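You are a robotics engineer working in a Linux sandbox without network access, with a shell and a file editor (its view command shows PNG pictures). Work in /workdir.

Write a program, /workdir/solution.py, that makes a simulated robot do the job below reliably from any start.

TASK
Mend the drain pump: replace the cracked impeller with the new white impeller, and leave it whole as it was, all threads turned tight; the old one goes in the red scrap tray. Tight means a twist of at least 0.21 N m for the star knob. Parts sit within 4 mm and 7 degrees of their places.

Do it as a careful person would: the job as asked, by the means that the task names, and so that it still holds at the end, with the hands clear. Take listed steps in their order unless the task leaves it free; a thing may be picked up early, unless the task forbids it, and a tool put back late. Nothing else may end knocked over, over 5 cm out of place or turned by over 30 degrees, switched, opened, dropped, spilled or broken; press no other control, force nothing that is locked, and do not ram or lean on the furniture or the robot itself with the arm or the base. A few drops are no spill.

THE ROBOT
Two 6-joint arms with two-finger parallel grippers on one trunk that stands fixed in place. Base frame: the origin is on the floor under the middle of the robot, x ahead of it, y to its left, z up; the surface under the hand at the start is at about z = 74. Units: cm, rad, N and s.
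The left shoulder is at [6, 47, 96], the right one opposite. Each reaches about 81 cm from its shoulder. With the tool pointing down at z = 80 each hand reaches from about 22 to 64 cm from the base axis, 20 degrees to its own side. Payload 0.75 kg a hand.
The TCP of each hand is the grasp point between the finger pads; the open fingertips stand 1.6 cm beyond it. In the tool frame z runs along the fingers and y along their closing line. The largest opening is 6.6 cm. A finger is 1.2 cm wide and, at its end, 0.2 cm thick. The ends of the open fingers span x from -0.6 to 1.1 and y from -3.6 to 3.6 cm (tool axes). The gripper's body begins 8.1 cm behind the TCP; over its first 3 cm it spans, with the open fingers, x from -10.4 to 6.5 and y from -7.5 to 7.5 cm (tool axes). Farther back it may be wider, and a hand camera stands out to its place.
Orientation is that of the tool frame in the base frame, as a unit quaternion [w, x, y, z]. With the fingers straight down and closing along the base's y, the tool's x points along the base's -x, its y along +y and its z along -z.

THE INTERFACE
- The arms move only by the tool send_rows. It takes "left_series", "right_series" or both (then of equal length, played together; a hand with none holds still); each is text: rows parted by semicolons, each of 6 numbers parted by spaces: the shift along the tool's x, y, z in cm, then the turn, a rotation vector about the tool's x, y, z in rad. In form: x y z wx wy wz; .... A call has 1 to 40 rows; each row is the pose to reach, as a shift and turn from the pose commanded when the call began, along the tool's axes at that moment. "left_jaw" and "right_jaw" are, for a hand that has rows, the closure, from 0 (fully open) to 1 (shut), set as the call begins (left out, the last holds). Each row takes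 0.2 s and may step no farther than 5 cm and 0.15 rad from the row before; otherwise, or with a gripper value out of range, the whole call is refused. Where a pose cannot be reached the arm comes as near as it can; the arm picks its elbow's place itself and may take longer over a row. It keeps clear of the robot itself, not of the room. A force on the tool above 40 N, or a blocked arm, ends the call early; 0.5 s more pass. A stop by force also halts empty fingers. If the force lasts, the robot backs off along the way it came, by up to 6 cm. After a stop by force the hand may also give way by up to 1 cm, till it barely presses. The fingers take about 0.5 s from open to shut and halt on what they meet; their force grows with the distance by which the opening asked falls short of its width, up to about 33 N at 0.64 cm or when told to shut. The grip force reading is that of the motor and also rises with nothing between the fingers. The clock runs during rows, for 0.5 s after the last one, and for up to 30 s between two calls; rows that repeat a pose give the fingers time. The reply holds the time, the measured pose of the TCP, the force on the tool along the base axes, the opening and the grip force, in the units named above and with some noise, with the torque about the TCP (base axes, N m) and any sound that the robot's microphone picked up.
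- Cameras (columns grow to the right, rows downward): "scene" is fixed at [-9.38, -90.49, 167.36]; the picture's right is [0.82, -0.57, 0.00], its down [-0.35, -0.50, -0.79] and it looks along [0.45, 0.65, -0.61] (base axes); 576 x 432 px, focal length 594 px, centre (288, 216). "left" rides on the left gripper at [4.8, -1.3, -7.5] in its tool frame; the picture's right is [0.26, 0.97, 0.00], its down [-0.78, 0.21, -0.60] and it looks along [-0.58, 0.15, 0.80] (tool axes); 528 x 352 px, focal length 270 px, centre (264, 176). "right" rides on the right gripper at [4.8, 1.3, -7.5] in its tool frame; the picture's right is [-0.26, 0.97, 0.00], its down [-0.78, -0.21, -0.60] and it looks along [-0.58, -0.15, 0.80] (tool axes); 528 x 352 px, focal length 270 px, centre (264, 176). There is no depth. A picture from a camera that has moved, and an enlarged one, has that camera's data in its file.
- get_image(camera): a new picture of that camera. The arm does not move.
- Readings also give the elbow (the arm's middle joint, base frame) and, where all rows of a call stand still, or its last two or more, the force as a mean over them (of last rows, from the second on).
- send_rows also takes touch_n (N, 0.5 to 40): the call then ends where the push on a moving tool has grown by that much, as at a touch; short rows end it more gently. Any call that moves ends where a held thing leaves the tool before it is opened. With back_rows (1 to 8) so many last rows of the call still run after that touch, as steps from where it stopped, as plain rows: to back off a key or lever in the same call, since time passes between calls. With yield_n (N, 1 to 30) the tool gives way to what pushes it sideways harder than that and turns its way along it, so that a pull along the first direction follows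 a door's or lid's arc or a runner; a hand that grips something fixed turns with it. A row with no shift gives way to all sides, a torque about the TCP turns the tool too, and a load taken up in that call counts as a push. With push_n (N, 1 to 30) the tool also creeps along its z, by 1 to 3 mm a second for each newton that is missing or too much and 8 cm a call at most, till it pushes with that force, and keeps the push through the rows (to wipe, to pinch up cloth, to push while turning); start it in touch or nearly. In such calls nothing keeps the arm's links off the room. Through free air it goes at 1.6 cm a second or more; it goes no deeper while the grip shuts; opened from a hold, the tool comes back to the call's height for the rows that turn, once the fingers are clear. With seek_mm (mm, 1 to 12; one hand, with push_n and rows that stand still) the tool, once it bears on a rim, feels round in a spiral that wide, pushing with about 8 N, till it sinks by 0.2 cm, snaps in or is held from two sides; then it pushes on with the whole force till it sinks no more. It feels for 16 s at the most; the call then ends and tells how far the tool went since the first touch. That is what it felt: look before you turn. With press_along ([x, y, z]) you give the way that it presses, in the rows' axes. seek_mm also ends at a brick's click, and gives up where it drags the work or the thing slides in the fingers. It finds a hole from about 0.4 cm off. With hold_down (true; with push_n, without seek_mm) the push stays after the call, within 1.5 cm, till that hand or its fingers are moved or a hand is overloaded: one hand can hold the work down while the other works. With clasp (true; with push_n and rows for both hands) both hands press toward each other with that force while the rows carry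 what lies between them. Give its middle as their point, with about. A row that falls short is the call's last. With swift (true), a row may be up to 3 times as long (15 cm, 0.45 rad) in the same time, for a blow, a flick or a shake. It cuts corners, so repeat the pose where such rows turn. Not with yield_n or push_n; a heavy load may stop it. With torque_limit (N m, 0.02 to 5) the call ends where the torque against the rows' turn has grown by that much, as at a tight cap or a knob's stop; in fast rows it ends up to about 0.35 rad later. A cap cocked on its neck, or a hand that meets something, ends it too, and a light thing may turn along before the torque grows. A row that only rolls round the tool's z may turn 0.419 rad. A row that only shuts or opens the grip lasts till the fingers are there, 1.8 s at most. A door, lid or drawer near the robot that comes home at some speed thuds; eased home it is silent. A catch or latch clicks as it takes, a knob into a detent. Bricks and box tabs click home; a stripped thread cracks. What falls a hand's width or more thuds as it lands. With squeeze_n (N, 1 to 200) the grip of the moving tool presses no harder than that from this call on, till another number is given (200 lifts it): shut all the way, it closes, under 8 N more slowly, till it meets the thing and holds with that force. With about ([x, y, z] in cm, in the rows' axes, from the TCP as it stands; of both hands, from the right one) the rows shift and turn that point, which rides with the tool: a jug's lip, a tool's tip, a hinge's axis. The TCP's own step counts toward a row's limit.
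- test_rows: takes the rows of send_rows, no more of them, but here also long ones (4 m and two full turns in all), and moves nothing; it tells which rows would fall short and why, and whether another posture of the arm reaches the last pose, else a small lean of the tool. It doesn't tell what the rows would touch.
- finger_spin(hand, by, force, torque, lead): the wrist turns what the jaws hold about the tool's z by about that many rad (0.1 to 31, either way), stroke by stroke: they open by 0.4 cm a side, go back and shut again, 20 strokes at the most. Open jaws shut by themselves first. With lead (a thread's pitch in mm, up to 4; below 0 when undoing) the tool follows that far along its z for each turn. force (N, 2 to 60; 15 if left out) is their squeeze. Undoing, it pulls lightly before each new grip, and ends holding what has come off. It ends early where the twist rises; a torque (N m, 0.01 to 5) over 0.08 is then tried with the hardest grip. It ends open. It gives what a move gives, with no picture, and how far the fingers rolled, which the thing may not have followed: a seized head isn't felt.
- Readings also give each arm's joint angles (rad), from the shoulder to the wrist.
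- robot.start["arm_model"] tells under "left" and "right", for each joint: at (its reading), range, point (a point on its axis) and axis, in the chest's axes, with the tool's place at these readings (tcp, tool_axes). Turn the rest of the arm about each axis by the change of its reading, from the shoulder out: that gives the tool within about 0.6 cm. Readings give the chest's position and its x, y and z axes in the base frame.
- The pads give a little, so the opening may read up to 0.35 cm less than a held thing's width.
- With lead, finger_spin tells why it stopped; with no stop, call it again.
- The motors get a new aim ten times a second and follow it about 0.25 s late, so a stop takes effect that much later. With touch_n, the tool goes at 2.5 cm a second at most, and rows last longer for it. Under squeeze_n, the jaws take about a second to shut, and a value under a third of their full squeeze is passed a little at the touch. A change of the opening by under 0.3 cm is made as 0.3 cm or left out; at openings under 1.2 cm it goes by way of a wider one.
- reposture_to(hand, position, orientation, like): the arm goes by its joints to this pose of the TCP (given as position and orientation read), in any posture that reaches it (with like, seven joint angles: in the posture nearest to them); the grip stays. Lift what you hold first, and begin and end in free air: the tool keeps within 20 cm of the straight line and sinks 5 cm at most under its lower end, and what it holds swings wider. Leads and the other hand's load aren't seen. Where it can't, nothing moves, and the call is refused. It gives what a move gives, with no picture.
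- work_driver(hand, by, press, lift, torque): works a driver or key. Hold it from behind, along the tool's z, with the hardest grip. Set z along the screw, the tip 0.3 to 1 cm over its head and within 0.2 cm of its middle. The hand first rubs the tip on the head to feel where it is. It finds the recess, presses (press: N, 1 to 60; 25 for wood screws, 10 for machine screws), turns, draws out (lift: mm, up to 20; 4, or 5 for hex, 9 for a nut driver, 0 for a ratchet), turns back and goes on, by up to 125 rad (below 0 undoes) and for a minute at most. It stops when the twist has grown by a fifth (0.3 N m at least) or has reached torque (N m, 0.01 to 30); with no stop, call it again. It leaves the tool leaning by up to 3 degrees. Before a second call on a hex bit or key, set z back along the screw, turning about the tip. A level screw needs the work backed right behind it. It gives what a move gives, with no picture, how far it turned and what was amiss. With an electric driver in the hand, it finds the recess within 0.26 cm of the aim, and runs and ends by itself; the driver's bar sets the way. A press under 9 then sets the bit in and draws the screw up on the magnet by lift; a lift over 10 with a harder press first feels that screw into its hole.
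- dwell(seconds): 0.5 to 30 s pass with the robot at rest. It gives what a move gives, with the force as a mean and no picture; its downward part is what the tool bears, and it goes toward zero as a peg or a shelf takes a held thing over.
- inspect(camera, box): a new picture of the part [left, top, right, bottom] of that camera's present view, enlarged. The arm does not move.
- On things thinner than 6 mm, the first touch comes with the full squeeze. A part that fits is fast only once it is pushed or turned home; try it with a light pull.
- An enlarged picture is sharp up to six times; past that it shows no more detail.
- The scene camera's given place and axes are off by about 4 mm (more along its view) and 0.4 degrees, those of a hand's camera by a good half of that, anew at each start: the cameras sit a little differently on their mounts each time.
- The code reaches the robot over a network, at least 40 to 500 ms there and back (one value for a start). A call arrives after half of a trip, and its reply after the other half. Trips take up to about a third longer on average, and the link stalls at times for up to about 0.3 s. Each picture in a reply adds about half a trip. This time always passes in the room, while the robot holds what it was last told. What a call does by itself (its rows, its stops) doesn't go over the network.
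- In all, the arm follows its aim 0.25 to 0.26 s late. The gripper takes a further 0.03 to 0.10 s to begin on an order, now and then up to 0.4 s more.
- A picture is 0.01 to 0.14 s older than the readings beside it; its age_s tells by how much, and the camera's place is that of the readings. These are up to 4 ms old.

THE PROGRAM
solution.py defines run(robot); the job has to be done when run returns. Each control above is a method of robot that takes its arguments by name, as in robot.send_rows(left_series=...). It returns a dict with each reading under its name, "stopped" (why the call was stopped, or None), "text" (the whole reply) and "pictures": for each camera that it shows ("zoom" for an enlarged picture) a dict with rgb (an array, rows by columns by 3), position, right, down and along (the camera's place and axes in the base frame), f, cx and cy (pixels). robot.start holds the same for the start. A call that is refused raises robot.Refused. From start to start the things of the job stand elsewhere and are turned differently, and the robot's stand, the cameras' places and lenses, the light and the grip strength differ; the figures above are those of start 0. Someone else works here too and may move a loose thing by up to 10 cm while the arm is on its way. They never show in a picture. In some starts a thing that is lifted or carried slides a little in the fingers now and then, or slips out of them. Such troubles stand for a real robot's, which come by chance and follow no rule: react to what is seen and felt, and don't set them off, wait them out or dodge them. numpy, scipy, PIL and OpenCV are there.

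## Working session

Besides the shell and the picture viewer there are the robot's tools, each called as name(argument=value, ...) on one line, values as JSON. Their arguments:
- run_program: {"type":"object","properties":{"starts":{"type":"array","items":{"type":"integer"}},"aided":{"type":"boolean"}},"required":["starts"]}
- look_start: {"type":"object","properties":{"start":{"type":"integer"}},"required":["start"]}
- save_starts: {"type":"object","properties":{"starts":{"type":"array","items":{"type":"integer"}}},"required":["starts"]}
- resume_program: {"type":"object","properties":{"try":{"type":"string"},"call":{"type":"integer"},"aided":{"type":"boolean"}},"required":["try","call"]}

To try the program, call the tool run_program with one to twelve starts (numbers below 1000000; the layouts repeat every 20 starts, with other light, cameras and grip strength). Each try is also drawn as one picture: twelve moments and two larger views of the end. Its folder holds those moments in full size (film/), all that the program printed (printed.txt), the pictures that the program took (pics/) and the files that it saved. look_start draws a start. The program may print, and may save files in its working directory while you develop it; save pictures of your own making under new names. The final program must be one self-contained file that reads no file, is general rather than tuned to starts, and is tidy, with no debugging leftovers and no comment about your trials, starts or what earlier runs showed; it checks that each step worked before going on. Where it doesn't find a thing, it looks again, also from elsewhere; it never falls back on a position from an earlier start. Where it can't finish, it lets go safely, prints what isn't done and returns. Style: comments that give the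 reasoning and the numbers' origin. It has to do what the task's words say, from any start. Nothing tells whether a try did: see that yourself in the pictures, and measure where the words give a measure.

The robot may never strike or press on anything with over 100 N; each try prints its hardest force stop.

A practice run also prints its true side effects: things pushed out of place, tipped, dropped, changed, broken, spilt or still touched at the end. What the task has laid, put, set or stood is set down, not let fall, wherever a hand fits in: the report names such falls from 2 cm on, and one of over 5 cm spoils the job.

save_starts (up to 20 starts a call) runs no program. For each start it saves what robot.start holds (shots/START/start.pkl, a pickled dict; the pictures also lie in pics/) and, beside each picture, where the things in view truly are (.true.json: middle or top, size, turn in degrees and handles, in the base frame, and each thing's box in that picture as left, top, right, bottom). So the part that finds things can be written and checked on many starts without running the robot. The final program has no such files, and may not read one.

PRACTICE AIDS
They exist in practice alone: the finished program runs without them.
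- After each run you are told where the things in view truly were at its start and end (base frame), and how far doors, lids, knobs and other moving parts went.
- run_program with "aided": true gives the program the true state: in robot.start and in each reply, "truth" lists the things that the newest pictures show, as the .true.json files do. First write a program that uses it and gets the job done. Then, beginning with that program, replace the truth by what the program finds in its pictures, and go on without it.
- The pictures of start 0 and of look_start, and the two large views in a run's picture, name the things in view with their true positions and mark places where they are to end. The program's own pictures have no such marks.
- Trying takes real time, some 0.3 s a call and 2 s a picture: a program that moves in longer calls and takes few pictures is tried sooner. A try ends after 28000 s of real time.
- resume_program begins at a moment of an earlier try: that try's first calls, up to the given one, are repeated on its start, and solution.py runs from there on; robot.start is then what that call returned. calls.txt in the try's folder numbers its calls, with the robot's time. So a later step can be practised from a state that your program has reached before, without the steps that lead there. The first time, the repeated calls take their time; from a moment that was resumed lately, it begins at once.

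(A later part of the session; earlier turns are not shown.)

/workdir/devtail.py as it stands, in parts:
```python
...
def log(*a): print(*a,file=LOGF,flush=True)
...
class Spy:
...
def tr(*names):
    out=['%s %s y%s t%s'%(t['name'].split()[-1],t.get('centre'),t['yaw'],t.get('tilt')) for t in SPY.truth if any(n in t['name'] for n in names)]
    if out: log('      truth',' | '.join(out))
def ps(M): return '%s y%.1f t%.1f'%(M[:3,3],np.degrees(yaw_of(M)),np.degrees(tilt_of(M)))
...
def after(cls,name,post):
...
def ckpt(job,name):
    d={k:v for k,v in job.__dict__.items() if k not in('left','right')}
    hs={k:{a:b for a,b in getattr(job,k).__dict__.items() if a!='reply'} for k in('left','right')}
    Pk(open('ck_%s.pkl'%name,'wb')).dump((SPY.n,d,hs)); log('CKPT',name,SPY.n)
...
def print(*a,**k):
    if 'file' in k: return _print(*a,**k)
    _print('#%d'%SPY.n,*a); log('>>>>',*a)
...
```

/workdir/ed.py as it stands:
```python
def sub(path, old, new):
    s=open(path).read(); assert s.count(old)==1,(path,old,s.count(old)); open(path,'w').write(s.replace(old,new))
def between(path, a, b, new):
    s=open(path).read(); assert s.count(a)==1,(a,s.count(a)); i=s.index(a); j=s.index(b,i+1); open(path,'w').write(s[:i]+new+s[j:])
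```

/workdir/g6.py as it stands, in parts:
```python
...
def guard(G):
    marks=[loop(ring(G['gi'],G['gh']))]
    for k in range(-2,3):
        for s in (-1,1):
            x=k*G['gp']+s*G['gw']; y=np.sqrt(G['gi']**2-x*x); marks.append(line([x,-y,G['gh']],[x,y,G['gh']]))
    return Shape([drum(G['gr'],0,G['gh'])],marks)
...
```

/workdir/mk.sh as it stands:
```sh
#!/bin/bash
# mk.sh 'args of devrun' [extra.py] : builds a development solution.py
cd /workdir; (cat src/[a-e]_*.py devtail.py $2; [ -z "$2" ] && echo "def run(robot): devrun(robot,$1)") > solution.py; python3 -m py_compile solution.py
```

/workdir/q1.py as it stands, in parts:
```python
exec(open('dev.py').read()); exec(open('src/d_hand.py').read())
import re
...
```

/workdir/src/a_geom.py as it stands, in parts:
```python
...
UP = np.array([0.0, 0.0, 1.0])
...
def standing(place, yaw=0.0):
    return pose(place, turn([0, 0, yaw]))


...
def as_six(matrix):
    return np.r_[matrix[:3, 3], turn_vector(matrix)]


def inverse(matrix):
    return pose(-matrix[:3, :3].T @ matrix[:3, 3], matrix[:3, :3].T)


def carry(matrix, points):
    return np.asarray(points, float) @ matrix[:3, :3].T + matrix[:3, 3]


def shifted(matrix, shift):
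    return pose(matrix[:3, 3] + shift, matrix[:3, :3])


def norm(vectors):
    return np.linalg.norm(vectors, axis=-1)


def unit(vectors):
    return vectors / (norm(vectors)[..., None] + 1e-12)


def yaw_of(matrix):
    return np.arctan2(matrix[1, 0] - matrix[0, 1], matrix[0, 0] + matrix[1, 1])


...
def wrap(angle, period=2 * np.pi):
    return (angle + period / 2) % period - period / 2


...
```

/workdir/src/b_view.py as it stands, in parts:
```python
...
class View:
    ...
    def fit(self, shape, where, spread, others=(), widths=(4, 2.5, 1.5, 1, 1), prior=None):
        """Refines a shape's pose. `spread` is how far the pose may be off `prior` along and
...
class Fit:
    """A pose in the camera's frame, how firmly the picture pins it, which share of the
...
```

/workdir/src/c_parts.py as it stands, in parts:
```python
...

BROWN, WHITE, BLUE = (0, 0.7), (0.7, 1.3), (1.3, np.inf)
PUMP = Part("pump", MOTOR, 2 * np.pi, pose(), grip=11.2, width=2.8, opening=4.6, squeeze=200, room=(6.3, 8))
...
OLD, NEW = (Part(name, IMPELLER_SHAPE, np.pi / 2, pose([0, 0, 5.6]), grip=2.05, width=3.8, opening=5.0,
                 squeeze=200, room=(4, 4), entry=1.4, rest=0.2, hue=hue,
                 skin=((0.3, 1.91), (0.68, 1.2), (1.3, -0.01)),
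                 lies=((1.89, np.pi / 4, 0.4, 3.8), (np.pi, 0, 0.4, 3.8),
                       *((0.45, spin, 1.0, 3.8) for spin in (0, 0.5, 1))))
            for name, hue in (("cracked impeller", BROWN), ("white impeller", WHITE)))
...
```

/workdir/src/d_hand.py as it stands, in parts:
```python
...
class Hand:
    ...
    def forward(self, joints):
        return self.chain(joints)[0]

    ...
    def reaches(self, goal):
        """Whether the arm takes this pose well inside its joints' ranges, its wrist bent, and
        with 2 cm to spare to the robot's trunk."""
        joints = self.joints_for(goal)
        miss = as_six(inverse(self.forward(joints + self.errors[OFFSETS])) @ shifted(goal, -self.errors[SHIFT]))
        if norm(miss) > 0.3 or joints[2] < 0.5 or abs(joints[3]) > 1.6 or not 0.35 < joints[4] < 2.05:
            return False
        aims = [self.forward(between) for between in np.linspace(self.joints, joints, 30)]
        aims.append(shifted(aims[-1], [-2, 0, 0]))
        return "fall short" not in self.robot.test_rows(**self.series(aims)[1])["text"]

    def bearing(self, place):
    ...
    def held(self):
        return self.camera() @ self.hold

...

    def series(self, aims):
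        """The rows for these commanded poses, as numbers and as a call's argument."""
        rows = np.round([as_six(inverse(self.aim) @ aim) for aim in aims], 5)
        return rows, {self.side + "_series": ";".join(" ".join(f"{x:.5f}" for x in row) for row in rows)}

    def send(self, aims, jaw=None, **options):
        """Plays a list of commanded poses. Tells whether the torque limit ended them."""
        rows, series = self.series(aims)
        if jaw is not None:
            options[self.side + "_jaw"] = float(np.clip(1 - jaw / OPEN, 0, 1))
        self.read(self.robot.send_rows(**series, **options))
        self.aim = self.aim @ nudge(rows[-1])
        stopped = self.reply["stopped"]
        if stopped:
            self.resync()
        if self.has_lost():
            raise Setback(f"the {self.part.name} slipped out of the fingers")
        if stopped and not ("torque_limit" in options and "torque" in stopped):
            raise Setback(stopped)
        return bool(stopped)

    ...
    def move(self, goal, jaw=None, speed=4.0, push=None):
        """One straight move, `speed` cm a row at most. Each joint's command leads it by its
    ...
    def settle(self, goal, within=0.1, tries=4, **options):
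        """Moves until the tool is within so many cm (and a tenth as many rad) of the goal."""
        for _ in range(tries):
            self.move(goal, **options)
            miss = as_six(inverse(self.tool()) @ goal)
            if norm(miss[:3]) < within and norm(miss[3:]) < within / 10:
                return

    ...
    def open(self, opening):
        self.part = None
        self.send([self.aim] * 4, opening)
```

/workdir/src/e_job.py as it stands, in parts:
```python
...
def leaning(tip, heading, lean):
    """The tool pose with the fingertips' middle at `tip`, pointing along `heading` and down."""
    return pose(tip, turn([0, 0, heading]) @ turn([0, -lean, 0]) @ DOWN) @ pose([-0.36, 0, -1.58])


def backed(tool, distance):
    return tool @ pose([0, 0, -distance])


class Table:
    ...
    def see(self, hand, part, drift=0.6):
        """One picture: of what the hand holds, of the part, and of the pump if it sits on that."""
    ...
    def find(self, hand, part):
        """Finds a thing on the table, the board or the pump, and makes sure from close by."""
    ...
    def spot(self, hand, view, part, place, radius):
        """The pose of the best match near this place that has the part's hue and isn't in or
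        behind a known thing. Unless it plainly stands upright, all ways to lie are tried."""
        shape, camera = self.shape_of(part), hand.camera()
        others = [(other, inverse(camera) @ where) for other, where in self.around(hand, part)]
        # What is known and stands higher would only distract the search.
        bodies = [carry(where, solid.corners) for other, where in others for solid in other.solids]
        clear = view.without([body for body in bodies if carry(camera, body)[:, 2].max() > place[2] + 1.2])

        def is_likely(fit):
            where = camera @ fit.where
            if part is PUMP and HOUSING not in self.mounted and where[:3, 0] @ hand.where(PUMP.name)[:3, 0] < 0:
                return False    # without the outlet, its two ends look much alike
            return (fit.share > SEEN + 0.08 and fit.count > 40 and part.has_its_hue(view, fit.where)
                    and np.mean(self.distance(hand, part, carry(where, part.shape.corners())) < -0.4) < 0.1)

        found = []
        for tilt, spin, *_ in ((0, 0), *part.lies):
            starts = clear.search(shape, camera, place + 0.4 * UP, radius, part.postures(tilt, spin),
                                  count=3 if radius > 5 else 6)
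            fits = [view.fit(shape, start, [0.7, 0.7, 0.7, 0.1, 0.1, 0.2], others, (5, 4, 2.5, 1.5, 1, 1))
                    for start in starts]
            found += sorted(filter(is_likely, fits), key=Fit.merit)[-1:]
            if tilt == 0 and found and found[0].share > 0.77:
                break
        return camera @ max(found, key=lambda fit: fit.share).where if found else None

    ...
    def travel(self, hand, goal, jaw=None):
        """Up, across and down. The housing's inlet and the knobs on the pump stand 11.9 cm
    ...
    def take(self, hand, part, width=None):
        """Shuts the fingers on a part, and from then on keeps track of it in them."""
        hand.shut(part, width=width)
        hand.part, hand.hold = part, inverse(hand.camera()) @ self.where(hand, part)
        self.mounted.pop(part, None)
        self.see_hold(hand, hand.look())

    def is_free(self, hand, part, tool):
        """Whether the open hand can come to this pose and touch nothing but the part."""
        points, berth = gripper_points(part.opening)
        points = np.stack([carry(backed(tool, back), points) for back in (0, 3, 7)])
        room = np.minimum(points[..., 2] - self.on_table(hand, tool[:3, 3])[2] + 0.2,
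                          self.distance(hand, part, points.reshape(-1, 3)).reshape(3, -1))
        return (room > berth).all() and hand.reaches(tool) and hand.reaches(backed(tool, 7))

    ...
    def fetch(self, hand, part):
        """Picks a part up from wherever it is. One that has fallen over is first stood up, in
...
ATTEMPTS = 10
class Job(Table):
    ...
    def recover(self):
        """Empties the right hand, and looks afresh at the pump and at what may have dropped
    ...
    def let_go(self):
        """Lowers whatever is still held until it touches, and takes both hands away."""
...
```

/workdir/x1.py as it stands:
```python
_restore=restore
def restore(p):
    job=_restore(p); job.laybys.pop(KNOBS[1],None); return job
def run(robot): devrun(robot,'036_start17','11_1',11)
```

```bash
cd /workdir && python3 - <<'EOF'
from ed import *
sub('src/c_parts.py','BROWN, WHITE, BLUE = (0, 0.7), (0.7, 1.3), (1.3, np.inf)','''# Blue over red is 0.4 to 0.75 on brass and the old impeller, 0.9 to 1 on white, over 1.2 on the guard.
BROWN, WHITE, BLUE = (0, 0.84), (0.8, 1.2), (1.05, np.inf)''')
sub('src/d_hand.py','''        aims = [self.forward(between) for between in np.linspace(self.joints, joints, 30)]
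        aims.append(shifted(aims[-1], [-2, 0, 0]))
        return "fall short" not in self.robot.test_rows(**self.series(aims)[1])["text"]
''','''        aims = [self.forward(between) for between in np.linspace(self.joints, joints, 20)]
        rows = self.rows_to(aims + [shifted(aims[-1], [-2, 0, 0])])
        for before, row in zip(rows[:, 3:], rows[1:, 3:]):
            if norm(row - before) > np.pi:      # past half a turn a rotation vector flips over
                row -= 2 * np.pi * unit(row)
        return "fall short" not in self.robot.test_rows(**self.series(rows))["text"]
''')
between('src/d_hand.py','    def series(self, aims):','        if jaw is not None:','''    def rows_to(self, aims):
        return np.round([as_six(inverse(self.aim) @ aim) for aim in aims], 5)

    def series(self, rows):
        return {self.side + "_series": ";".join(" ".join(f"{x:.5f}" for x in row) for row in rows)}

    def send(self, aims, jaw=None, **options):
        """Plays a list of commanded poses. Tells whether the torque limit ended them."""
        rows = self.rows_to(aims)
''')
sub('src/d_hand.py','self.robot.send_rows(**series, **options)','self.robot.send_rows(**self.series(rows), **options)')
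EOF
cat > xdrop.py <<'EOF'
def droprun(robot,ck,step,part,place,height,heading,lean,last=None,twist=0):
    """fetches the part, lets it fall at place with a lean, then runs the step"""
    robot=Spy(robot); job=restore('/workdir/runs/%s/ck_%s.pkl'%(ck,step)); H=job.right
    job.attempt=int(twist); job.fetch(H,part); job.attempt=0
    tool=leaning(np.r_[place,74+height],heading,lean)
    job.travel(H,tool); job.last[part]=H.held()[:2,3]; H.open(6.6); robot.dwell(seconds=2)
    job.attempt=1; ckpt(job,'%d_0'%step); _loop(job,step,last or step)
def _loop(job,i,last):
    steps=job.steps()
    while i<len(steps) and i<=last and job.attempt<ATTEMPTS:
        name,step=steps[i]
        log('=== STEP',i,name,'attempt',job.attempt,'cpu %.0f'%time.process_time())
        try:
            if job.attempt: job.recover(); log('--- recovered',[p.name for p in job.mounted]); tr('')
            step()
        except (Setback,SPY.Refused) as e:
            print('Setback in',name,':',e); log('     at',' > '.join('%s:%d'%(f.name,f.lineno) for f in traceback.extract_tb(e.__traceback__) if f.name not in('g','devrun')))
            job.attempt+=1; ckpt(job,'%d_%d'%(i,job.attempt)); tr('')
        except Exception as e:
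            print('XXXX',traceback.format_exc()); tr(''); return
        else:
            job.attempt=0; i+=1; tr('motor','knob','housing','guard','impeller'); ckpt(job,i)
    if job.attempt: print('GIVING UP'); job.let_go()
    else: print('done up to',i,'cpu %.0f'%time.process_time())
after(Table,'find',lambda J,r,H,p: tr(p.name.split()[-1]))
EOF
(cat xdrop.py; echo "def run(robot): droprun(robot,'036_start17',8,GUARD,[36,-33],8,0.8,0.9)") > x1.py; ./mk.sh x x1.py
```

```text
(no output)
```

resume_program(try="036_start17", call=381, aided=true)

```text
start 17: the program ran to its end; ended at 993 s after 64 calls; force stops 0; side effects: none; picture: runs/042_start17/film.png
truly, at the start (base frame, cm): pump motor middle [49.0, -9.0, 77.5], turned -90.0 degrees; pump housing middle [47.6, -9.0, 82.6], turned -90.0 degrees; white impeller middle [50.7, -41.6, 75.8], turned 116.0 degrees; star knob middle [49.0, -3.3, 82.5], turned -90.0 degrees; star knob middle [49.0, -14.7, 82.5], turned -90.0 degrees; scrap top [53.0, 16.0, 74.4], turned -90.0 degrees; red scrap tray middle [53.0, 16.0, 75.2], turned -90.0 degrees
truly, at the end (base frame, cm): pump motor middle [34.6, -15.5, 77.5], turned -92.0 degrees; lint guard middle [34.5, -15.5, 80.7], turned -92.0 degrees; pump housing middle [27.3, -43.4, 77.3], turned -91.0 degrees; white impeller middle [34.6, -15.5, 80.6], turned 179.0 degrees; star knob middle [24.4, -2.7, 76.5], turned 23.0 degrees; cracked impeller middle [53.6, 15.9, 75.4], turned -33.0 degrees; scrap top [53.0, 16.0, 74.4], turned -90.0 degrees; spares board middle [51.0, -39.1, 75.1], turned -85.0 degrees; red scrap tray middle [53.0, 16.0, 75.2], turned -90.0 degrees; drain pump leaflet middle [78.2, -11.0, 87.3],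 turned -99.0 degrees
#445 done up to 9 cpu 9
```

```bash
cd /workdir && cut -c1-230 runs/042_start17/log.txt | head -70
```

```text
   #384 spot lint guard [ 34.67 -31.3   74.  ] [(0.9, 234), (0.9, 233), (0.9, 233), (0.76, 235), (0.76, 233), (0.76, 233)] [ 34.72 -31.22  74.08] y-0.9 t1.2
   #386 spot lint guard [ 34.69 -31.37  73.63] [(0.93, 319), (0.71, 319), (0.69, 317), (0.65, 319), (0.65, 314), (0.57, 302)] [ 34.72 -31.2   74.11] y-0.9 t0.8
   #386 r obs lint guard True 0.93/319 [ 34.72 -31.2   74.11] y-0.9 t0.8
      truth guard [34.6, -31.4, 75.4] y-91.0 t0
   #389 r obs lint guard True 0.95/467 [ 34.69 -31.25  74.11] y-1.4 t0.4
   #392 settled [ 1.19 -0.97 -0.34] mm
   #393 r obs lint guard True 0.93/615 [ 34.68 -31.27  74.08] y-1.6 t0.3
   #396 settled [1.53 0.41 1.43] mm
   #397 r shut t 901.8 [ 34.83 -31.12  76.83] gap 5.04 F [-1.7  0.5 -0.4] M [-0.01, 0.02, 0.01] q6 0.560
   #398 hold lint guard 0.94/673 [-0.17 -0.02 -2.7 ] y-0.3 t0.6
CKPT 8_0 403
=== STEP 8 fitting the lint guard attempt 1 cpu 4
   #410 r obs pump True 0.89/757 [ 34.62 -15.37  74.  ] y-2.2 t0.0
--- recovered ['white impeller']
      truth motor [34.6, -15.5, 77.5] y-92.0 t0 | guard [40.0, -28.7, 75.4] y-45.0 t0 | housing [27.3, -43.4, 77.3] y-91.0 t0 | impeller [34.6, -15.5, 80.6] y179.0 t0 | knob [24.4, -2.7, 76.5] y23.0 t0 | knob [24.9, -28.4, 76.5] y
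   #412 spot lint guard [ 36.54 -32.36  74.  ] [(0.9, 213), (0.82, 213), (0.8, 211), (0.29, 232), (0.29, 233), (0.28, 231)] [ 40.09 -28.58  73.99] y44.2 t1.1
   #414 spot lint guard [ 40.16 -28.68  73.54] [(0.94, 320), (0.71, 318), (0.7, 321), (0.67, 322), (0.65, 316), (0.62, 322)] [ 40.08 -28.64  74.07] y44.4 t0.7
   #414 r obs lint guard True 0.94/320 [ 40.08 -28.64  74.08] y44.3 t0.7
      truth guard [40.0, -28.7, 75.4] y-45.0 t0
   #417 r obs lint guard True 0.95/472 [ 40.05 -28.66  74.12] y44.3 t0.4
   #418 settled [-0.68 -0.62 -0.35] mm
   #419 r obs lint guard True 0.93/604 [ 40.09 -28.66  74.1 ] y44.5 t0.6
   #421 settled [ 0.17 -0.64 -0.15] mm
   #422 r shut t 955.9 [ 40.14 -28.68  76.72] gap 5.04 F [-0.8 -0.3  0.2] M [0.04, -0.08, 0.0] q6 -0.234
   #423 hold lint guard 0.94/673 [-0.09 -0.   -2.66] y0.1 t0.3
   #426 hold lint guard 0.93/672 [-0.12 -0.01 -2.62] y0.0 t0.4
   #426 r obs pump True 0.78/512 [ 34.62 -15.37  74.  ] y-2.2 t0.1
      over seat [ 0.03 -0.04  4.42] y-0.0 t0.7
   #428 settled [-0.25  0.24 -1.83] mm
   #429 hold lint guard 0.95/672 [-0.12 -0.01 -2.63] y-0.0 t0.4
   #429 r obs pump True 0.83/503 [ 34.62 -15.37  74.  ] y-2.2 t0.1
      over seat [-0.06  0.01  2.29] y-0.0 t0.1
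   #433 settled [0.93 0.24 0.17] mm
   #434 hold lint guard 0.96/672 [-0.11 -0.02 -2.63] y0.0 t0.4
   #434 r obs pump True 0.83/529 [ 34.62 -15.37  74.  ] y-2.2 t0.1
      over seat [0.14 0.1  0.96] y0.0 t0.5
   #438 settled [-0.44 -0.59  0.17] mm
   #439 hold lint guard 0.96/673 [-0.12 -0.02 -2.63] y-0.0 t0.4
   #439 r obs pump True 0.82/519 [ 34.62 -15.37  74.  ] y-2.2 t0.1
      over seat [-0.03 -0.06  0.93] y-0.1 t0.1
   #440 r push [-0. -0. -3.] goal [ 34.72 -15.37  81.93] t 986.2 [ 34.61 -15.46  82.01] gap 5.04 F [-2.1 -1.6  2. ] M [0.07, -0.01, -0.05] q6 0.918
   #441 hold lint guard 0.93/673 [-0.13 -0.01 -2.61] y0.0 t0.3
   #441 r obs pump True 0.80/526 [ 34.62 -15.37  74.  ] y-2.2 t0.0
      over seat [-0.13 -0.12  0.06] y-0.1 t0.1
   #445 r obs pump True 0.85/1061 [ 34.62 -15.37  74.  ] y-2.2 t0.0
      mounted lint guard True 0.95/541 [-0.08 -0.07  0.02] y-0.0 t0.4
      truth motor [34.6, -15.5, 77.5] y-92.0 t0 | guard [34.5, -15.5, 80.7] y-92.0 t0 | housing [27.3, -43.4, 77.3] y-91.0 t0 | impeller [34.6, -15.5, 80.6] y179.0 t0 | knob [24.4, -2.7, 76.5] y23.0 t0 | knob [24.9, -28.4, 76.5] y
CKPT 9 445
>>>> done up to 9 cpu 9
```

```bash
cd /workdir && cat >> xdrop.py <<'EOF'
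def topple(robot,ck,step,part,place,height,h0,l0,h1,l1,last=None,roll=0):
    robot=Spy(robot); job=restore('/workdir/runs/%s/ck_%s.pkl'%(ck,step)); H=job.right
    where=job.find(H,part); h0+=wrap(yaw_of(where)-h0,np.pi/2) if part is NEW else 0
    tool=leaning(carry(where,(part.grip-1.3)*UP),h0,l0); grip=inverse(where)@tool
    job.travel(H,backed(tool,7),part.opening)
    for back in (3,0):
        job.see(H,part); H.settle(backed(H.where(part.name)@grip,back),speed=1.0,tries=3)
    job.take(H,part)
    job.travel(H,leaning(np.r_[place,74+height],h1,l1)@standing([0,0,0],roll)); job.last[part]=H.held()[:2,3]; H.open(6.6); robot.dwell(seconds=2)
    H.move(shifted(H.tool(),12*UP))
    job.attempt=1; ckpt(job,'%d_0'%step); _loop(job,step,last or step)
EOF
(cat xdrop.py; echo "def run(robot): topple(robot,'036_start17',8,GUARD,[40,-33],6,1.4,-0.6,-0.6,1.25)") > x1.py; ./mk.sh x x1.py
```

```text
(no output)
```

resume_program(try="036_start17", call=381, aided=true)

```text
start 17: the program crashed; ended at 906 s after 15 calls; force stops 0; side effects: dp new is still touched; picture: runs/043_start17/film.png
truly, at the start (base frame, cm): pump motor middle [49.0, -9.0, 77.5], turned -90.0 degrees; pump housing middle [47.6, -9.0, 82.6], turned -90.0 degrees; white impeller middle [50.7, -41.6, 75.8], turned 116.0 degrees; star knob middle [49.0, -3.3, 82.5], turned -90.0 degrees; star knob middle [49.0, -14.7, 82.5], turned -90.0 degrees; scrap top [53.0, 16.0, 74.4], turned -90.0 degrees; red scrap tray middle [53.0, 16.0, 75.2], turned -90.0 degrees
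truly, at the end (base frame, cm): pump motor middle [34.6, -15.5, 77.5], turned -92.0 degrees; lint guard middle [35.0, -32.4, 75.4], turned -95.0 degrees; star knob middle [24.4, -2.7, 76.5], turned 23.0 degrees; star knob middle [24.9, -28.4, 76.5], turned 23.0 degrees; cracked impeller middle [53.6, 15.9, 75.4], turned -33.0 degrees; scrap top [53.0, 16.0, 74.4], turned -90.0 degrees; spares board middle [51.0, -39.1, 75.1], turned -85.0 degrees; red scrap tray middle [53.0, 16.0, 75.2], turned -90.0 degrees
Traceback (most recent call last):
  File "solution.py", line 1841, in run
    def run(robot): topple(robot,'036_start17',8,GUARD,[40,-33],6,1.4,-0.6,-0.6,1.25)
                    ~~~~~~^^^^^^^^^^^^^^^^^^^^^^^^^^^^^^^^^^^^^^^^^^^^^^^^^^^^^^^^^^^
  File "solution.py", line 1837, in topple
    job.take(H,part)
    ~~~~~~~~^^^^^^^^
  File "solution.py", line 1148, in take
    hand.shut(part, width=width)
    ~~~~~~~~~^^^^^^^^^^^^^^^^^^^
  File "solution.py", line 1730, in g
    try: r=f(s,*a,**k)
           ~^^^^^^^^^^
  File "solution.py", line 864, in shut
    raise Setback(f"the fingers stand {self.gap} cm apart at the {part.name}")
<run_path>.Setback: the fingers stand 0.0 cm apart at the lint guard
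```

```bash
cd /workdir && python3 - <<'EOF'
from ed import *
sub('xdrop.py','''    where=job.find(H,part); h0+=wrap(yaw_of(where)-h0,np.pi/2) if part is NEW else 0
    tool=leaning(carry(where,(part.grip-1.3)*UP),h0,l0); grip=inverse(where)@tool
''','''    where=job.find(H,part)
    hs=yaw_of(where)+np.arange(0,6.2,np.pi/2 if part in(OLD,NEW) else np.pi/6); hs=sorted(hs,key=lambda h:abs(wrap(h-h0)))
    tool=next(t for t in (leaning(carry(where,(part.grip-1.3)*UP),h,l) for l in (l0,l0*0.8,l0*0.5) for h in hs) if job.is_free(H,part,t)); grip=inverse(where)@tool; log('topple grip',tool[:3,2])
''')
EOF
(cat xdrop.py; echo "def run(robot): topple(robot,'036_start17',8,GUARD,[42,-35],6,-0.5,-0.6,-0.3,1.25)") > x1.py; ./mk.sh x x1.py
```

```text
(no output)
```

resume_program(try="036_start17", call=381, aided=true)

```text
start 17: the program ran to its end; ended at 1432 s after 214 calls; force stops 0; side effects: none; picture: runs/044_start17/film.png
truly, at the start (base frame, cm): pump motor middle [49.0, -9.0, 77.5], turned -90.0 degrees; pump housing middle [47.6, -9.0, 82.6], turned -90.0 degrees; white impeller middle [50.7, -41.6, 75.8], turned 116.0 degrees; star knob middle [49.0, -3.3, 82.5], turned -90.0 degrees; star knob middle [49.0, -14.7, 82.5], turned -90.0 degrees; scrap top [53.0, 16.0, 74.4], turned -90.0 degrees; red scrap tray middle [53.0, 16.0, 75.2], turned -90.0 degrees
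truly, at the end (base frame, cm): pump motor middle [34.6, -15.5, 77.5], turned -92.0 degrees; lint guard middle [34.5, -15.5, 80.7], turned -91.0 degrees; white impeller middle [34.6, -15.5, 80.6], turned 179.0 degrees; star knob middle [24.4, -2.7, 76.5], turned 23.0 degrees; cracked impeller middle [53.6, 15.9, 75.4], turned -33.0 degrees; scrap top [53.0, 16.0, 74.4], turned -90.0 degrees; spares board middle [51.0, -39.1, 75.1], turned -85.0 degrees; red scrap tray middle [53.0, 16.0, 75.2], turned -90.0 degrees; drain pump leaflet middle [78.2, -11.0, 87.3], turned -99.0 degrees
#502 Setback in fitting the lint guard : the lint guard isn't where it was
#595 done up to 9 cpu 135
```

```bash
cd /workdir && grep -v "settled\|every row" runs/044_start17/log.txt | cut -c1-210 | head -120
```

```text
   #384 spot lint guard [ 34.67 -31.3   74.  ] [(0.89, 233), (0.88, 233), (0.75, 232), (0.75, 231), (0.75, 231), (0.74, 231)] [ 34.67 -31.19  74.07] y-0.7 t1.2
   #386 spot lint guard [ 34.64 -31.35  73.61] [(0.93, 319), (0.7, 320), (0.7, 317), (0.65, 319), (0.62, 313), (0.53, 301)] [ 34.64 -31.21  74.08] y-1.0 t0.7
   #386 r obs lint guard True 0.92/319 [ 34.64 -31.21  74.08] y-1.0 t0.7
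      truth guard [34.6, -31.4, 75.4] y-91.0 t0
topple grip [-0.48  0.29 -0.83]
   #391 r obs lint guard True 0.79/483 [ 34.62 -31.23  74.08] y-1.4 t0.1
   #395 r obs lint guard True 0.91/614 [ 34.64 -31.23  74.08] y-1.5 t0.1
   #399 r shut t 903.8 [ 35.69 -31.84  76.47] gap 4.99 F [ 1.1 -0.6 -0.5] M [0.0, 0.14, 0.01] q6 0.538
   #400 hold lint guard 0.94/660 [ 0.34  0.02 -2.74] y30.4 t34.1
CKPT 8_0 407
=== STEP 8 fitting the lint guard attempt 1 cpu 3
   #413 r obs pump True 0.90/762 [ 34.62 -15.37  74.  ] y-2.2 t0.0
--- recovered ['white impeller']
      truth motor [34.6, -15.5, 77.5] y-92.0 t0 | impeller [34.6, -15.5, 80.6] y179.0 t0 | knob [24.4, -2.7, 76.5] y23.0 t0 | impeller [53.6, 15.9, 75.4] y-33.0 t0 | scrap None y-90.0 tNone | board [51.0, -39.1
   #415 spot lint guard [ 43.31 -35.71  74.  ] [(0.86, 250), (0.87, 245), (0.7, 254), (0.58, 269), (0.61, 240), (0.6, 228)] [ 35.83 -34.38  73.67] y112.0 t0.8
   #417 spot lint guard [ 35.94 -34.32  73.24] [(0.72, 298), (0.67, 313), (0.66, 316), (0.66, 316), (0.71, 267), (0.65, 313)] [ 35.93 -34.5   76.74] y-40.7 t179.2
   #417 r obs lint guard True 0.88/162 [ 35.92 -34.5   76.74] y-44.6 t179.2
   #422 r obs lint guard True 0.92/242 [ 35.94 -34.48  76.84] y85.7 t179.5
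   #425 r obs lint guard True 0.77/281 [ 35.94 -34.5   76.86] y101.4 t179.6
   #429 r shut t 971.2 [ 36.43 -35.05  76.42] gap 4.97 F [ 0.1 -0.8  0.6] M [0.14, -0.06, 0.06] q6 0.616
   #430 hold lint guard 0.69/251 [-0.93  0.05  0.02] y-138.2 t141.3
   #437 hold lint guard 0.70/250 [-0.92  0.04  0.03] y-135.8 t142.2
   #438 r push [-0. -0. -2.] goal [ 35.5  -31.83  77.19] t 991.8 [ 35.71 -31.9   77.35] gap 4.97 F [-2.8 -1.7  4.4] M [-0.02, 0.04, 0.0] q6 -2.716
   #444 spot lint guard [ 36.18 -32.19  74.  ] [(0.9, 229), (0.89, 217), (0.82, 246), (0.89, 205), (0.82, 229), (0.81, 229)] [ 33.74 -30.4   76.71] y33.4 t90.5
   #446 spot lint guard [ 35.08 -31.18  73.74] [(0.84, 299), (0.85, 264), (0.81, 284), (0.8, 290), (0.77, 302), (0.78, 269)] [ 33.79 -30.51  76.61] y61.0 t90.0
   #446 r obs lint guard True 0.90/136 [ 33.79 -30.52  76.61] y62.4 t90.0
      truth guard [35.1, -31.4, 76.6] y64.0 t90
   #451 r obs lint guard True 0.67/254 [ 33.87 -30.49  76.66] y60.0 t90.1
   #454 r obs lint guard True 0.71/299 [ 33.89 -30.53  76.65] y60.0 t90.1
   #456 r shut t 1051.5 [ 35.92 -31.66  77.17] gap 4.97 F [1.3 1.  2.4] M [-0.01, 0.11, 0.03] q6 0.560
   #457 hold lint guard 0.94/158 [-1.51  0.   -1.77] y90.1 t54.8
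   #462 hold lint guard 0.91/175 [-1.51 -0.   -1.77] y90.5 t54.0
   #463 r push [-0. -0. -2.] goal [ 35.23 -31.67  76.17] t 1064.8 [ 35.45 -31.79  76.31] gap 4.97 F [0.1 1.1 2.1] M [-0.09, 0.03, -0.03] q6 -2.728
   #469 spot lint guard [ 34.97 -31.55  74.  ] [(0.96, 189), (0.95, 187), (0.96, 182), (0.96, 182), (0.83, 237), (0.89, 199)] [ 35.1  -31.37  76.71] y-117.7 t179.6
   #471 spot lint guard [ 35.12 -31.24  73.39] [(0.74, 307), (0.75, 299), (0.7, 319), (0.74, 269), (0.73, 268), (0.66, 318)] [ 35.05 -31.38  76.76] y-63.6 t179.5
   #471 r obs lint guard True 0.89/163 [ 35.05 -31.38  76.76] y-53.4 t179.4
      truth guard [34.8, -31.7, 75.5] y-128.0 t180
   #476 r obs lint guard True 0.94/238 [ 34.96 -31.46  76.76] y29.4 t179.2
   #480 r obs lint guard True 0.76/281 [ 34.97 -31.45  76.8 ] y28.0 t179.3
   #482 r shut t 1128.9 [ 35.44 -32.15  76.33] gap 5.04 F [0.4 0.5 0.5] M [-0.01, 0.01, -0.02] q6 0.660
   #483 hold lint guard 0.67/257 [-1.    0.04 -0.02] y154.9 t141.4
   #488 hold lint guard 0.73/256 [-1.06  0.09  0.09] y150.9 t144.2
   #489 r push [-0. -0. -2.] goal [ 35.47 -31.68  77.29] t 1144.6 [ 35.77 -31.95  77.38] gap 5.02 F [ 1.3 -0.5  4.1] M [0.08, 0.08, -0.03] q6 -2.749
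   #495 spot lint guard [ 36.33 -32.28  74.  ] [(0.87, 238), (0.89, 228), (0.88, 218), (0.82, 249), (0.89, 210), (0.88, 207)] [ 33.98 -30.51  76.74] y29.2 t90.4
   #497 spot lint guard [ 35.33 -31.28  73.76] [(0.8, 291), (0.79, 299), (0.8, 277), (0.76, 296), (0.79, 256), (0.74, 277)] [ 36.65 -31.87  76.43] y-138.4 t89.1
   #497 r obs lint guard True 0.81/178 [ 36.61 -31.87  76.51] y-138.4 t89.8
      truth guard [35.3, -31.5, 76.6] y64.0 t90
   #502 r obs lint guard False 0.07/248 [ 36.61 -31.87  76.51] y-138.4 t89.8
   FAIL see the lint guard isn't where it was share 0.07 248
>>>> Setback in fitting the lint guard : the lint guard isn't where it was
     at _loop:1819 > put_on:1555 > fetch:1197 > take_fallen:1182 > see:950
CKPT 8_2 502
      truth motor [34.6, -15.5, 77.5] y-92.0 t0 | guard [41.2, -30.8, 75.4] y-22.0 t180 | housing [27.3, -43.4, 77.3] y-91.0 t0 | impeller [34.6, -15.5, 80.6] y179.0 t0 | knob [24.4, -2.7, 76.5] y23.0 t0 | knob
=== STEP 8 fitting the lint guard attempt 2 cpu 81
   #509 r obs pump True 0.89/741 [ 34.61 -15.35  74.  ] y-2.2 t0.1
--- recovered ['white impeller']
      truth motor [34.6, -15.5, 77.5] y-92.0 t0 | guard [41.2, -30.8, 75.4] y-22.0 t180 | impeller [34.6, -15.5, 80.6] y179.0 t0 | knob [24.4, -2.7, 76.5] y23.0 t0 | impeller [53.6, 15.9, 75.4] y-33.0 t0 | scra
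   #511 spot lint guard [ 36.61 -31.87  74.  ] [(0.88, 227), (0.88, 223), (0.82, 247), (0.84, 232), (0.88, 206), (0.82, 233)] [ 41.47 -30.59  76.71] y-25.8 t179.3
   #513 spot lint guard [ 41.56 -30.66  73.38] [(0.73, 306), (0.71, 320), (0.7, 321), (0.7, 313), (0.67, 324), (0.69, 309)] [ 41.39 -30.66  76.77] y-148.7 t179.3
   #513 r obs lint guard True 0.92/163 [ 41.39 -30.66  76.76] y-146.4 t179.3
      truth guard [41.2, -30.8, 75.4] y-22.0 t180
   #518 r obs lint guard True 0.96/240 [ 41.43 -30.64  76.84] y-13.8 t179.3
   #521 r obs lint guard True 0.76/278 [ 41.42 -30.65  76.86] y-14.3 t179.4
   #525 r shut t 1263.0 [ 41.67 -31.35  76.32] gap 5.02 F [ 0.9 -0.6  0.9] M [-0.03, 0.04, -0.01] q6 0.840
   #526 hold lint guard 0.67/256 [-0.97  0.04  0.12] y109.3 t141.9
   #533 hold lint guard 0.69/256 [-0.97  0.04  0.12] y108.5 t142.3
   #534 r push [-0. -0. -2.] goal [ 35.43 -31.76  77.17] t 1284.4 [ 35.64 -31.81  77.38] gap 5.02 F [-1.  -0.8  3.1] M [0.0, 0.1, -0.04] q6 -2.721
   #540 spot lint guard [ 36.22 -32.12  74.  ] [(0.9, 225), (0.83, 249), (0.9, 212), (0.89, 205), (0.81, 230), (0.81, 230)] [ 36.36 -31.74  76.72] y-154.2 t89.7
   #542 spot lint guard [ 35.01 -30.98  73.77] [(0.83, 229), (0.77, 265), (0.71, 302), (0.71, 302), (0.83, 215), (0.7, 284)] [ 36.54 -31.66  76.61] y-157.1 t90.1
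   #542 r obs lint guard True 0.84/220 [ 36.55 -31.65  76.58] y-158.0 t89.9
      truth guard [35.0, -31.3, 76.6] y-115.0 t90
   #547 r obs lint guard True 0.95/320 [ 36.61 -31.65  76.75] y-156.0 t92.1
   #549 r obs lint guard True 0.86/130 [ 36.65 -31.64  76.8 ] y-155.8 t92.2
   #553 r shut t 1350.0 [ 34.66 -30.42  77.43] gap 4.99 F [-0.5  0.  -0.5] M [0.0, -0.02, 0.03] q6 -1.040
   #554 hold lint guard 0.89/119 [-1.72  0.02 -1.62] y47.4 t65.5
   #558 hold lint guard 0.91/120 [-1.68 -0.01 -1.63] y47.5 t65.7
   #559 r push [-0. -0. -2.] goal [ 35.24 -31.8   76.71] t 1360.8 [ 35.42 -31.93  76.65] gap 4.97 F [ 0.5 -0.1  0.4] M [0.05, -0.04, -0.03] q6 -2.723
   #565 spot lint guard [ 35.11 -31.78  74.  ] [(0.91, 235), (0.79, 235), (0.77, 235), (0.77, 234), (0.77, 229), (0.71, 237)] [ 34.8  -31.42  74.28] y29.7 t1.1
   #567 spot lint guard [ 34.84 -31.53  73.83] [(0.93, 319), (0.73, 320), (0.72, 318), (0.66, 321), (0.66, 318), (0.66, 316)] [ 34.79 -31.41  74.22] y29.6 t1.1
   #567 r obs lint guard True 0.94/319 [ 34.79 -31.41  74.22] y29.6 t1.1
      truth guard [34.4, -31.7, 75.4] y-60.0 t0
   #570 r obs lint guard True 0.94/476 [ 34.76 -31.5   74.18] y29.5 t0.9
   #573 r obs lint guard True 0.94/607 [ 34.74 -31.48  74.18] y29.5 t0.8
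   #577 r shut t 1402.1 [ 34.68 -31.44  76.79] gap 5.04 F [-0.4  0.7  0. ] M [-0.04, 0.02, -0.02] q6 0.026
   #578 hold lint guard 0.95/667 [ 0.11 -0.02 -2.63] y-0.1 t0.9
   #581 hold lint guard 0.93/669 [ 0.1  -0.01 -2.61] y-0.1 t0.8
   #581 r obs pump True 0.80/463 [ 34.62 -15.34  74.  ] y-2.2 t0.1
      over seat [-0.4  -0.21  4.39] y-0.1 t0.6
   #584 hold lint guard 0.95/669 [ 0.1  -0.01 -2.61] y-0.1 t0.8
   #584 r obs pump True 0.81/509 [ 34.62 -15.34  74.  ] y-2.2 t0.1
      over seat [0.07 0.06 2.55] y0.1 t0.4
   #589 hold lint guard 0.96/669 [ 0.1  -0.01 -2.62] y-0.1 t0.8
   #589 r obs pump True 0.80/526 [ 34.62 -15.34  74.  ] y-2.2 t0.1
      over seat [0.06 0.05 0.97] y0.0 t0.2
   #590 r push [-0. -0. -3.] goal [ 34.54 -15.34  81.92] t 1425.1 [ 34.42 -15.45  81.92] gap 5.04 F [-1.4 -1.1  2.2] M [0.02, 0.0, 0.0] q6 0.901
   #591 hold lint guard 0.95/671 [ 0.08 -0.01 -2.6 ] y-0.1 t0.8
   #591 r obs pump True 0.84/530 [ 34.62 -15.34  74.  ] y-2.2 t0.1
      over seat [-0.11 -0.11  0.03] y-0.0 t0.0
   #595 r obs pump True 0.85/1069 [ 34.62 -15.34  74.  ] y-2.2 t0.1
      mounted lint guard True 0.95/541 [-0.06 -0.05  0.01] y0.1 t0.4
      truth motor [34.6, -15.5, 77.5] y-92.0 t0 | guard [34.5, -15.5, 80.7] y-91.0 t0 | impeller [34.6, -15.5, 80.6] y179.0 t0 | knob [24.4, -2.7, 76.5] y23.0 t0 | impeller [53.6, 15.9, 75.4] y-33.0 t0
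CKPT 9 595
>>>> done up to 9 cpu 135
```

```bash
cd /workdir && python3 - <<'EOF'
from ed import *
sub('src/e_job.py','''        found = []
        for tilt, spin, *_ in ((0, 0), *part.lies):''','''        def score(fit):
            """The ends of a lying guard look alike, so the way it was last seen to point counts too."""
            before = hand.where(part.name)[:2, 2] if part.name in hand.things else np.zeros(2)
            return fit.share + 0.1 * (camera @ fit.where)[:2, 2] @ before

        found = []
        for tilt, spin, *_ in ((0, 0), *part.lies):''')
sub('src/e_job.py','key=Fit.merit)[-1:]','key=score if tilt else Fit.merit)[-1:]')
sub('src/e_job.py','max(found, key=lambda fit: fit.share).where if found','max(found, key=score).where if found')
EOF
(cat xdrop.py; echo "def run(robot): topple(robot,'036_start17',7,NEW,[44,-52],6,0.2,-0.5,-0.9,1.3)") > x1.py; ./mk.sh x x1.py
```

```text
(no output)
```

resume_program(try="036_start17", call=344, aided=true)

```text
start 17: the program ran to its end; ended at 926 s after 64 calls; force stops 0; side effects: none; picture: runs/045_start17/film.png
truly, at the start (base frame, cm): pump motor middle [49.0, -9.0, 77.5], turned -90.0 degrees; pump housing middle [47.6, -9.0, 82.6], turned -90.0 degrees; white impeller middle [50.7, -41.6, 75.8], turned 116.0 degrees; star knob middle [49.0, -3.3, 82.5], turned -90.0 degrees; star knob middle [49.0, -14.7, 82.5], turned -90.0 degrees; scrap top [53.0, 16.0, 74.4], turned -90.0 degrees; red scrap tray middle [53.0, 16.0, 75.2], turned -90.0 degrees
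truly, at the end (base frame, cm): pump motor middle [34.6, -15.5, 77.5], turned -92.0 degrees; pump housing middle [27.3, -43.4, 77.3], turned -91.0 degrees; white impeller middle [34.6, -15.5, 80.6], turned 88.0 degrees; star knob middle [24.4, -2.7, 76.5], turned 23.0 degrees; cracked impeller middle [53.6, 15.9, 75.4], turned -33.0 degrees; scrap top [53.0, 16.0, 74.4], turned -90.0 degrees; spares board middle [51.0, -39.1, 75.1], turned -85.0 degrees; red scrap tray middle [53.0, 16.0, 75.2], turned -90.0 degrees; drain pump leaflet middle [78.2, -11.0, 87.3], turned -99.0 degrees
#408 done up to 8 cpu 6
```

```bash
cd /workdir && grep "truth\|topple" runs/045_start17/log.txt | cut -c1-200 | head -5; (cat xdrop.py; echo "def run(robot): topple(robot,'036_start17',7,NEW,[44,-52],5,0.2,-0.7,-0.9,1.0)") > x1.py
python3 - <<'EOF'
from ed import *
sub('x1.py',"job.travel(H,leaning(np.r_[place,74+height],h1,l1)@standing([0,0,0],roll)); job.last","job.travel(H,leaning(np.r_[place,74+height],h1,l1)@standing([0,0,0],roll)); log('dropping at',ps(H.held())); job.last")
sub('xdrop.py',"job.travel(H,leaning(np.r_[place,74+height],h1,l1)@standing([0,0,0],roll)); job.last","job.travel(H,leaning(np.r_[place,74+height],h1,l1)@standing([0,0,0],roll)); log('dropping at',ps(H.held())); job.last")
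EOF
(cat xdrop.py; echo "def run(robot): topple(robot,'036_start17',7,NEW,[44,-52],2.6,0.2,-0.7,-0.9,1.15)") > x1.py; ./mk.sh x x1.py
```

```text
      truth impeller [50.7, -41.6, 75.8] y116.0 t0
topple grip [-0.43 -0.21 -0.88]
      truth motor [34.6, -15.5, 77.5] y-92.0 t0 | housing [27.3, -43.4, 77.3] y-91.0 t0 | impeller [47.6, -55.5, 75.0] y34.0 t0 | knob [24.4, -2.7, 76.5] y23.0 t0 | knob [24.9, -28.4, 76.5] y23.0 t0 |
      truth impeller [47.6, -55.5, 75.0] y34.0 t0
      truth motor [34.6, -15.5, 77.5] y-92.0 t0 | housing [27.3, -43.4, 77.3] y-91.0 t0 | impeller [34.6, -15.5, 80.6] y88.0 t0 | knob [24.4, -2.7, 76.5] y23.0 t0 | knob [24.9, -28.4, 76.5] y23.0 t0 |
```

resume_program(try="036_start17", call=344, aided=true)

```text
start 17: the program ran to its end; ended at 946 s after 73 calls; force stops 0; side effects: none; picture: runs/046_start17/film.png
truly, at the start (base frame, cm): pump motor middle [49.0, -9.0, 77.5], turned -90.0 degrees; pump housing middle [47.6, -9.0, 82.6], turned -90.0 degrees; white impeller middle [50.7, -41.6, 75.8], turned 116.0 degrees; star knob middle [49.0, -3.3, 82.5], turned -90.0 degrees; star knob middle [49.0, -14.7, 82.5], turned -90.0 degrees; scrap top [53.0, 16.0, 74.4], turned -90.0 degrees; red scrap tray middle [53.0, 16.0, 75.2], turned -90.0 degrees
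truly, at the end (base frame, cm): pump motor middle [34.5, -15.5, 77.5], turned -92.0 degrees; lint guard middle [34.6, -31.4, 75.4], turned -91.0 degrees; white impeller middle [34.5, -15.5, 80.6], turned 178.0 degrees; star knob middle [24.4, -2.7, 76.5], turned 23.0 degrees; cracked impeller middle [53.6, 15.9, 75.4], turned -33.0 degrees; scrap top [53.0, 16.0, 74.4], turned -90.0 degrees; spares board middle [51.0, -39.1, 75.1], turned -85.0 degrees; red scrap tray middle [53.0, 16.0, 75.2], turned -90.0 degrees; drain pump leaflet middle [78.2, -11.0, 87.3], turned -99.0 degrees
#417 done up to 8 cpu 9
```

```bash
cd /workdir && grep -v "settled\|every row" runs/046_start17/log.txt | cut -c1-210 | head -50
```

```text
   #346 spot white impeller [ 50.   -38.    74.01] [(0.82, 126), (0.79, 128), (0.69, 128), (0.28, 139), (0.27, 139), (0.22, 138)] [ 50.82 -41.25  74.65] y25.2 t1.2
   #348 spot white impeller [ 50.8  -41.25  74.21] [(0.8, 171), (0.79, 170), (0.64, 172), (0.63, 174), (0.26, 182), (0.23, 166)] [ 50.59 -41.29  75.01] y25.3 t1.3
   #348 r obs white impeller True 0.80/174 [ 50.57 -41.28  75.07] y25.6 t1.4
      truth impeller [50.7, -41.6, 75.8] y116.0 t0 | impeller [53.6, 15.9, 75.4] y-33.0 t0
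topple grip [-0.28  0.58 -0.76]
   #354 r obs white impeller True 0.71/263 [ 50.63 -41.33  75.02] y25.2 t0.6
   #357 r obs white impeller True 0.76/315 [ 50.65 -41.37  75.02] y25.2 t0.4
   #361 r shut t 828.6 [ 51.19 -42.6   76.72] gap 3.7 F [0.6 0.6 1.3] M [0.01, 0.01, -0.02] q6 0.808
   #362 hold white impeller 0.85/313 [ 0.09  0.04 -2.19] y90.7 t40.9
dropping at [ 44.28 -52.86  76.86] y42.9 t106.6
CKPT 7_0 369
=== STEP 7 fitting the white impeller attempt 1 cpu 2
   #375 r obs pump True 0.87/552 [ 34.61 -15.36  74.01] y-2.3 t0.0
--- recovered []
      truth motor [34.6, -15.5, 77.5] y-92.0 t0 | guard [34.6, -31.4, 75.4] y-91.0 t0 | impeller [45.9, -56.0, 75.0] y113.0 t0 | knob [24.4, -2.7, 76.5] y23.0 t0 | impeller [53.6, 15.9, 75.4] y-33.0 t0 | scrap 
   #377 spot white impeller [ 44.28 -52.86  74.01] [(0.87, 118), (0.86, 118), (0.71, 121), (0.39, 127), (0.39, 123), (0.38, 126)] [ 45.77 -55.92  74.42] y22.9 t0.9
   #379 spot white impeller [ 45.76 -55.92  74.  ] [(0.85, 175), (0.83, 174), (0.71, 173), (0.67, 172), (0.29, 191), (0.22, 177)] [ 45.72 -55.96  74.4 ] y22.1 t0.6
   #379 r obs white impeller True 0.84/173 [ 45.73 -55.96  74.39] y22.2 t0.6
      truth impeller [45.9, -56.0, 75.0] y113.0 t0 | impeller [53.6, 15.9, 75.4] y-33.0 t0
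   #382 r obs white impeller True 0.74/249 [ 45.77 -55.99  74.35] y22.0 t0.3
   #385 r obs white impeller True 0.72/315 [ 45.74 -55.99  74.31] y22.2 t0.3
   #388 r shut t 893.2 [ 45.73 -55.96  76.43] gap 3.67 F [-1.3  0.4  1. ] M [-0.03, -0.08, 0.01] q6 -2.140
   #389 hold white impeller 0.76/325 [-0.03 -0.   -2.12] y-90.1 t0.5
   #392 hold white impeller 0.68/326 [-0.04  0.   -2.12] y-90.2 t0.7
   #392 r obs pump True 0.85/493 [ 34.61 -15.36  74.01] y-2.3 t0.0
      over seat [0.03 0.01 4.46] y90.0 t0.4
   #395 hold white impeller 0.67/325 [-0.05  0.   -2.11] y-90.2 t0.7
   #395 r obs pump True 0.85/511 [ 34.61 -15.36  74.01] y-2.3 t0.0
      over seat [ 0.04 -0.02  3.22] y90.1 t0.1
   #400 hold white impeller 0.70/332 [-0.05  0.   -2.07] y-90.3 t1.4
   #400 r obs pump True 0.85/563 [ 34.61 -15.36  74.01] y-2.3 t0.0
      over seat [0.08 0.05 1.86] y89.7 t0.7
   #405 hold white impeller 0.68/329 [-0.05  0.01 -2.11] y-90.3 t0.5
   #405 r obs pump True 0.85/570 [ 34.61 -15.36  74.01] y-2.3 t0.0
      over seat [ 0.02 -0.03  1.76] y90.0 t1.2
   #406 r push [-0. -0. -3.] goal [ 34.56 -15.33  82.42] t 927.3 [ 34.58 -15.41  82.17] gap 3.67 F [ 0.4 -0.9 -2.5] M [0.07, -0.1, -0.02] q6 -2.211
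   #407 hold white impeller 0.69/328 [-0.05  0.01 -2.1 ] y-90.0 t0.5
   #407 r obs pump True 0.84/646 [ 34.61 -15.36  74.01] y-2.3 t0.0
      over seat [ 0.01 -0.05  0.49] y90.0 t0.7
   #408 r push [-0. -0. -3.] goal [ 34.54 -15.34  81.9 ] t 930.2 [ 34.54 -15.34  81.93] gap 3.67 F [ 0.1 -0.5  0.9] M [0.0, 0.05, 0.04] q6 -2.203
   #409 hold white impeller 0.74/328 [-0.05 -0.   -2.14] y-90.2 t1.2
   #409 r obs pump True 0.83/650 [ 34.61 -15.36  74.01] y-2.3 t0.0
      over seat [0.02 0.02 0.2 ] y89.6 t1.4
   #410 r push [ -0.  -0. -10.] goal [ 34.57 -15.32  81.95] t 933.4 [ 34.63 -15.36  81.95] gap 3.67 F [ 0.5 -0.8  8.2] M [0.04, 0.03, -0.01] q6 -2.203
   #411 r push [ -0.  -0. -18.] goal [ 34.57 -15.32  81.95] t 936.1 [ 34.61 -15.38  81.9 ] gap 3.67 F [ 0.8 -0.1 15.4] M [0.09, -0.01, 0.01] q6 -2.203
   !!#412 send_rows {} heard: snap
   #412 r push [ -0.  -0. -26.] goal [ 34.57 -15.32  81.95] t 938.7 [ 34.61 -15.39  81.77] gap 3.67 F [ 4.   2.4 20.4] M [0.0, 0.07, 0.01] q6 -2.203
   #413 hold white impeller 0.72/327 [-0.04  0.   -2.11] y-90.0 t0.6
   #413 r obs pump True 0.84/651 [ 34.61 -15.37  74.01] y-2.3 t0.0
      over seat [ 0.04 -0.02  0.07] y89.7 t0.3
```

```bash
cd /workdir && (cat xdrop.py; echo "def run(robot): topple(robot,'036_start17',9,HOUSING,[36,-48],5.5,-0.3,-0.6,-0.9,1.2)") > x1.py; ./mk.sh x x1.py
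```

```text
(no output)
```

resume_program(try="036_start17", call=412, aided=true)

```text
start 17: the program ran to its end; ended at 1180 s after 99 calls; force stops 0; side effects: none; picture: runs/047_start17/film.png
truly, at the start (base frame, cm): pump motor middle [49.0, -9.0, 77.5], turned -90.0 degrees; pump housing middle [47.6, -9.0, 82.6], turned -90.0 degrees; white impeller middle [50.7, -41.6, 75.8], turned 116.0 degrees; star knob middle [49.0, -3.3, 82.5], turned -90.0 degrees; star knob middle [49.0, -14.7, 82.5], turned -90.0 degrees; scrap top [53.0, 16.0, 74.4], turned -90.0 degrees; red scrap tray middle [53.0, 16.0, 75.2], turned -90.0 degrees
truly, at the end (base frame, cm): pump motor middle [34.6, -15.5, 77.5], turned -92.0 degrees; lint guard middle [34.6, -15.6, 80.7], turned -92.0 degrees; pump housing middle [33.1, -15.5, 82.6], turned -91.0 degrees; white impeller middle [34.6, -15.5, 80.6], turned 179.0 degrees; star knob middle [24.4, -2.7, 76.5], turned 23.0 degrees; star knob middle [24.9, -28.4, 76.5], turned 23.0 degrees; cracked impeller middle [53.6, 15.9, 75.4], turned -33.0 degrees; scrap top [53.0, 16.0, 74.4], turned -90.0 degrees; spares board middle [51.0, -39.1, 75.1], turned -85.0 degrees; red scrap tray middle [53.0, 16.0, 75.2], turned -90.0 degrees; drain pump leaflet middle [78.2, -11.0, 87.3], turned -99.0 degrees
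#511 done up to 10 cpu 44
```

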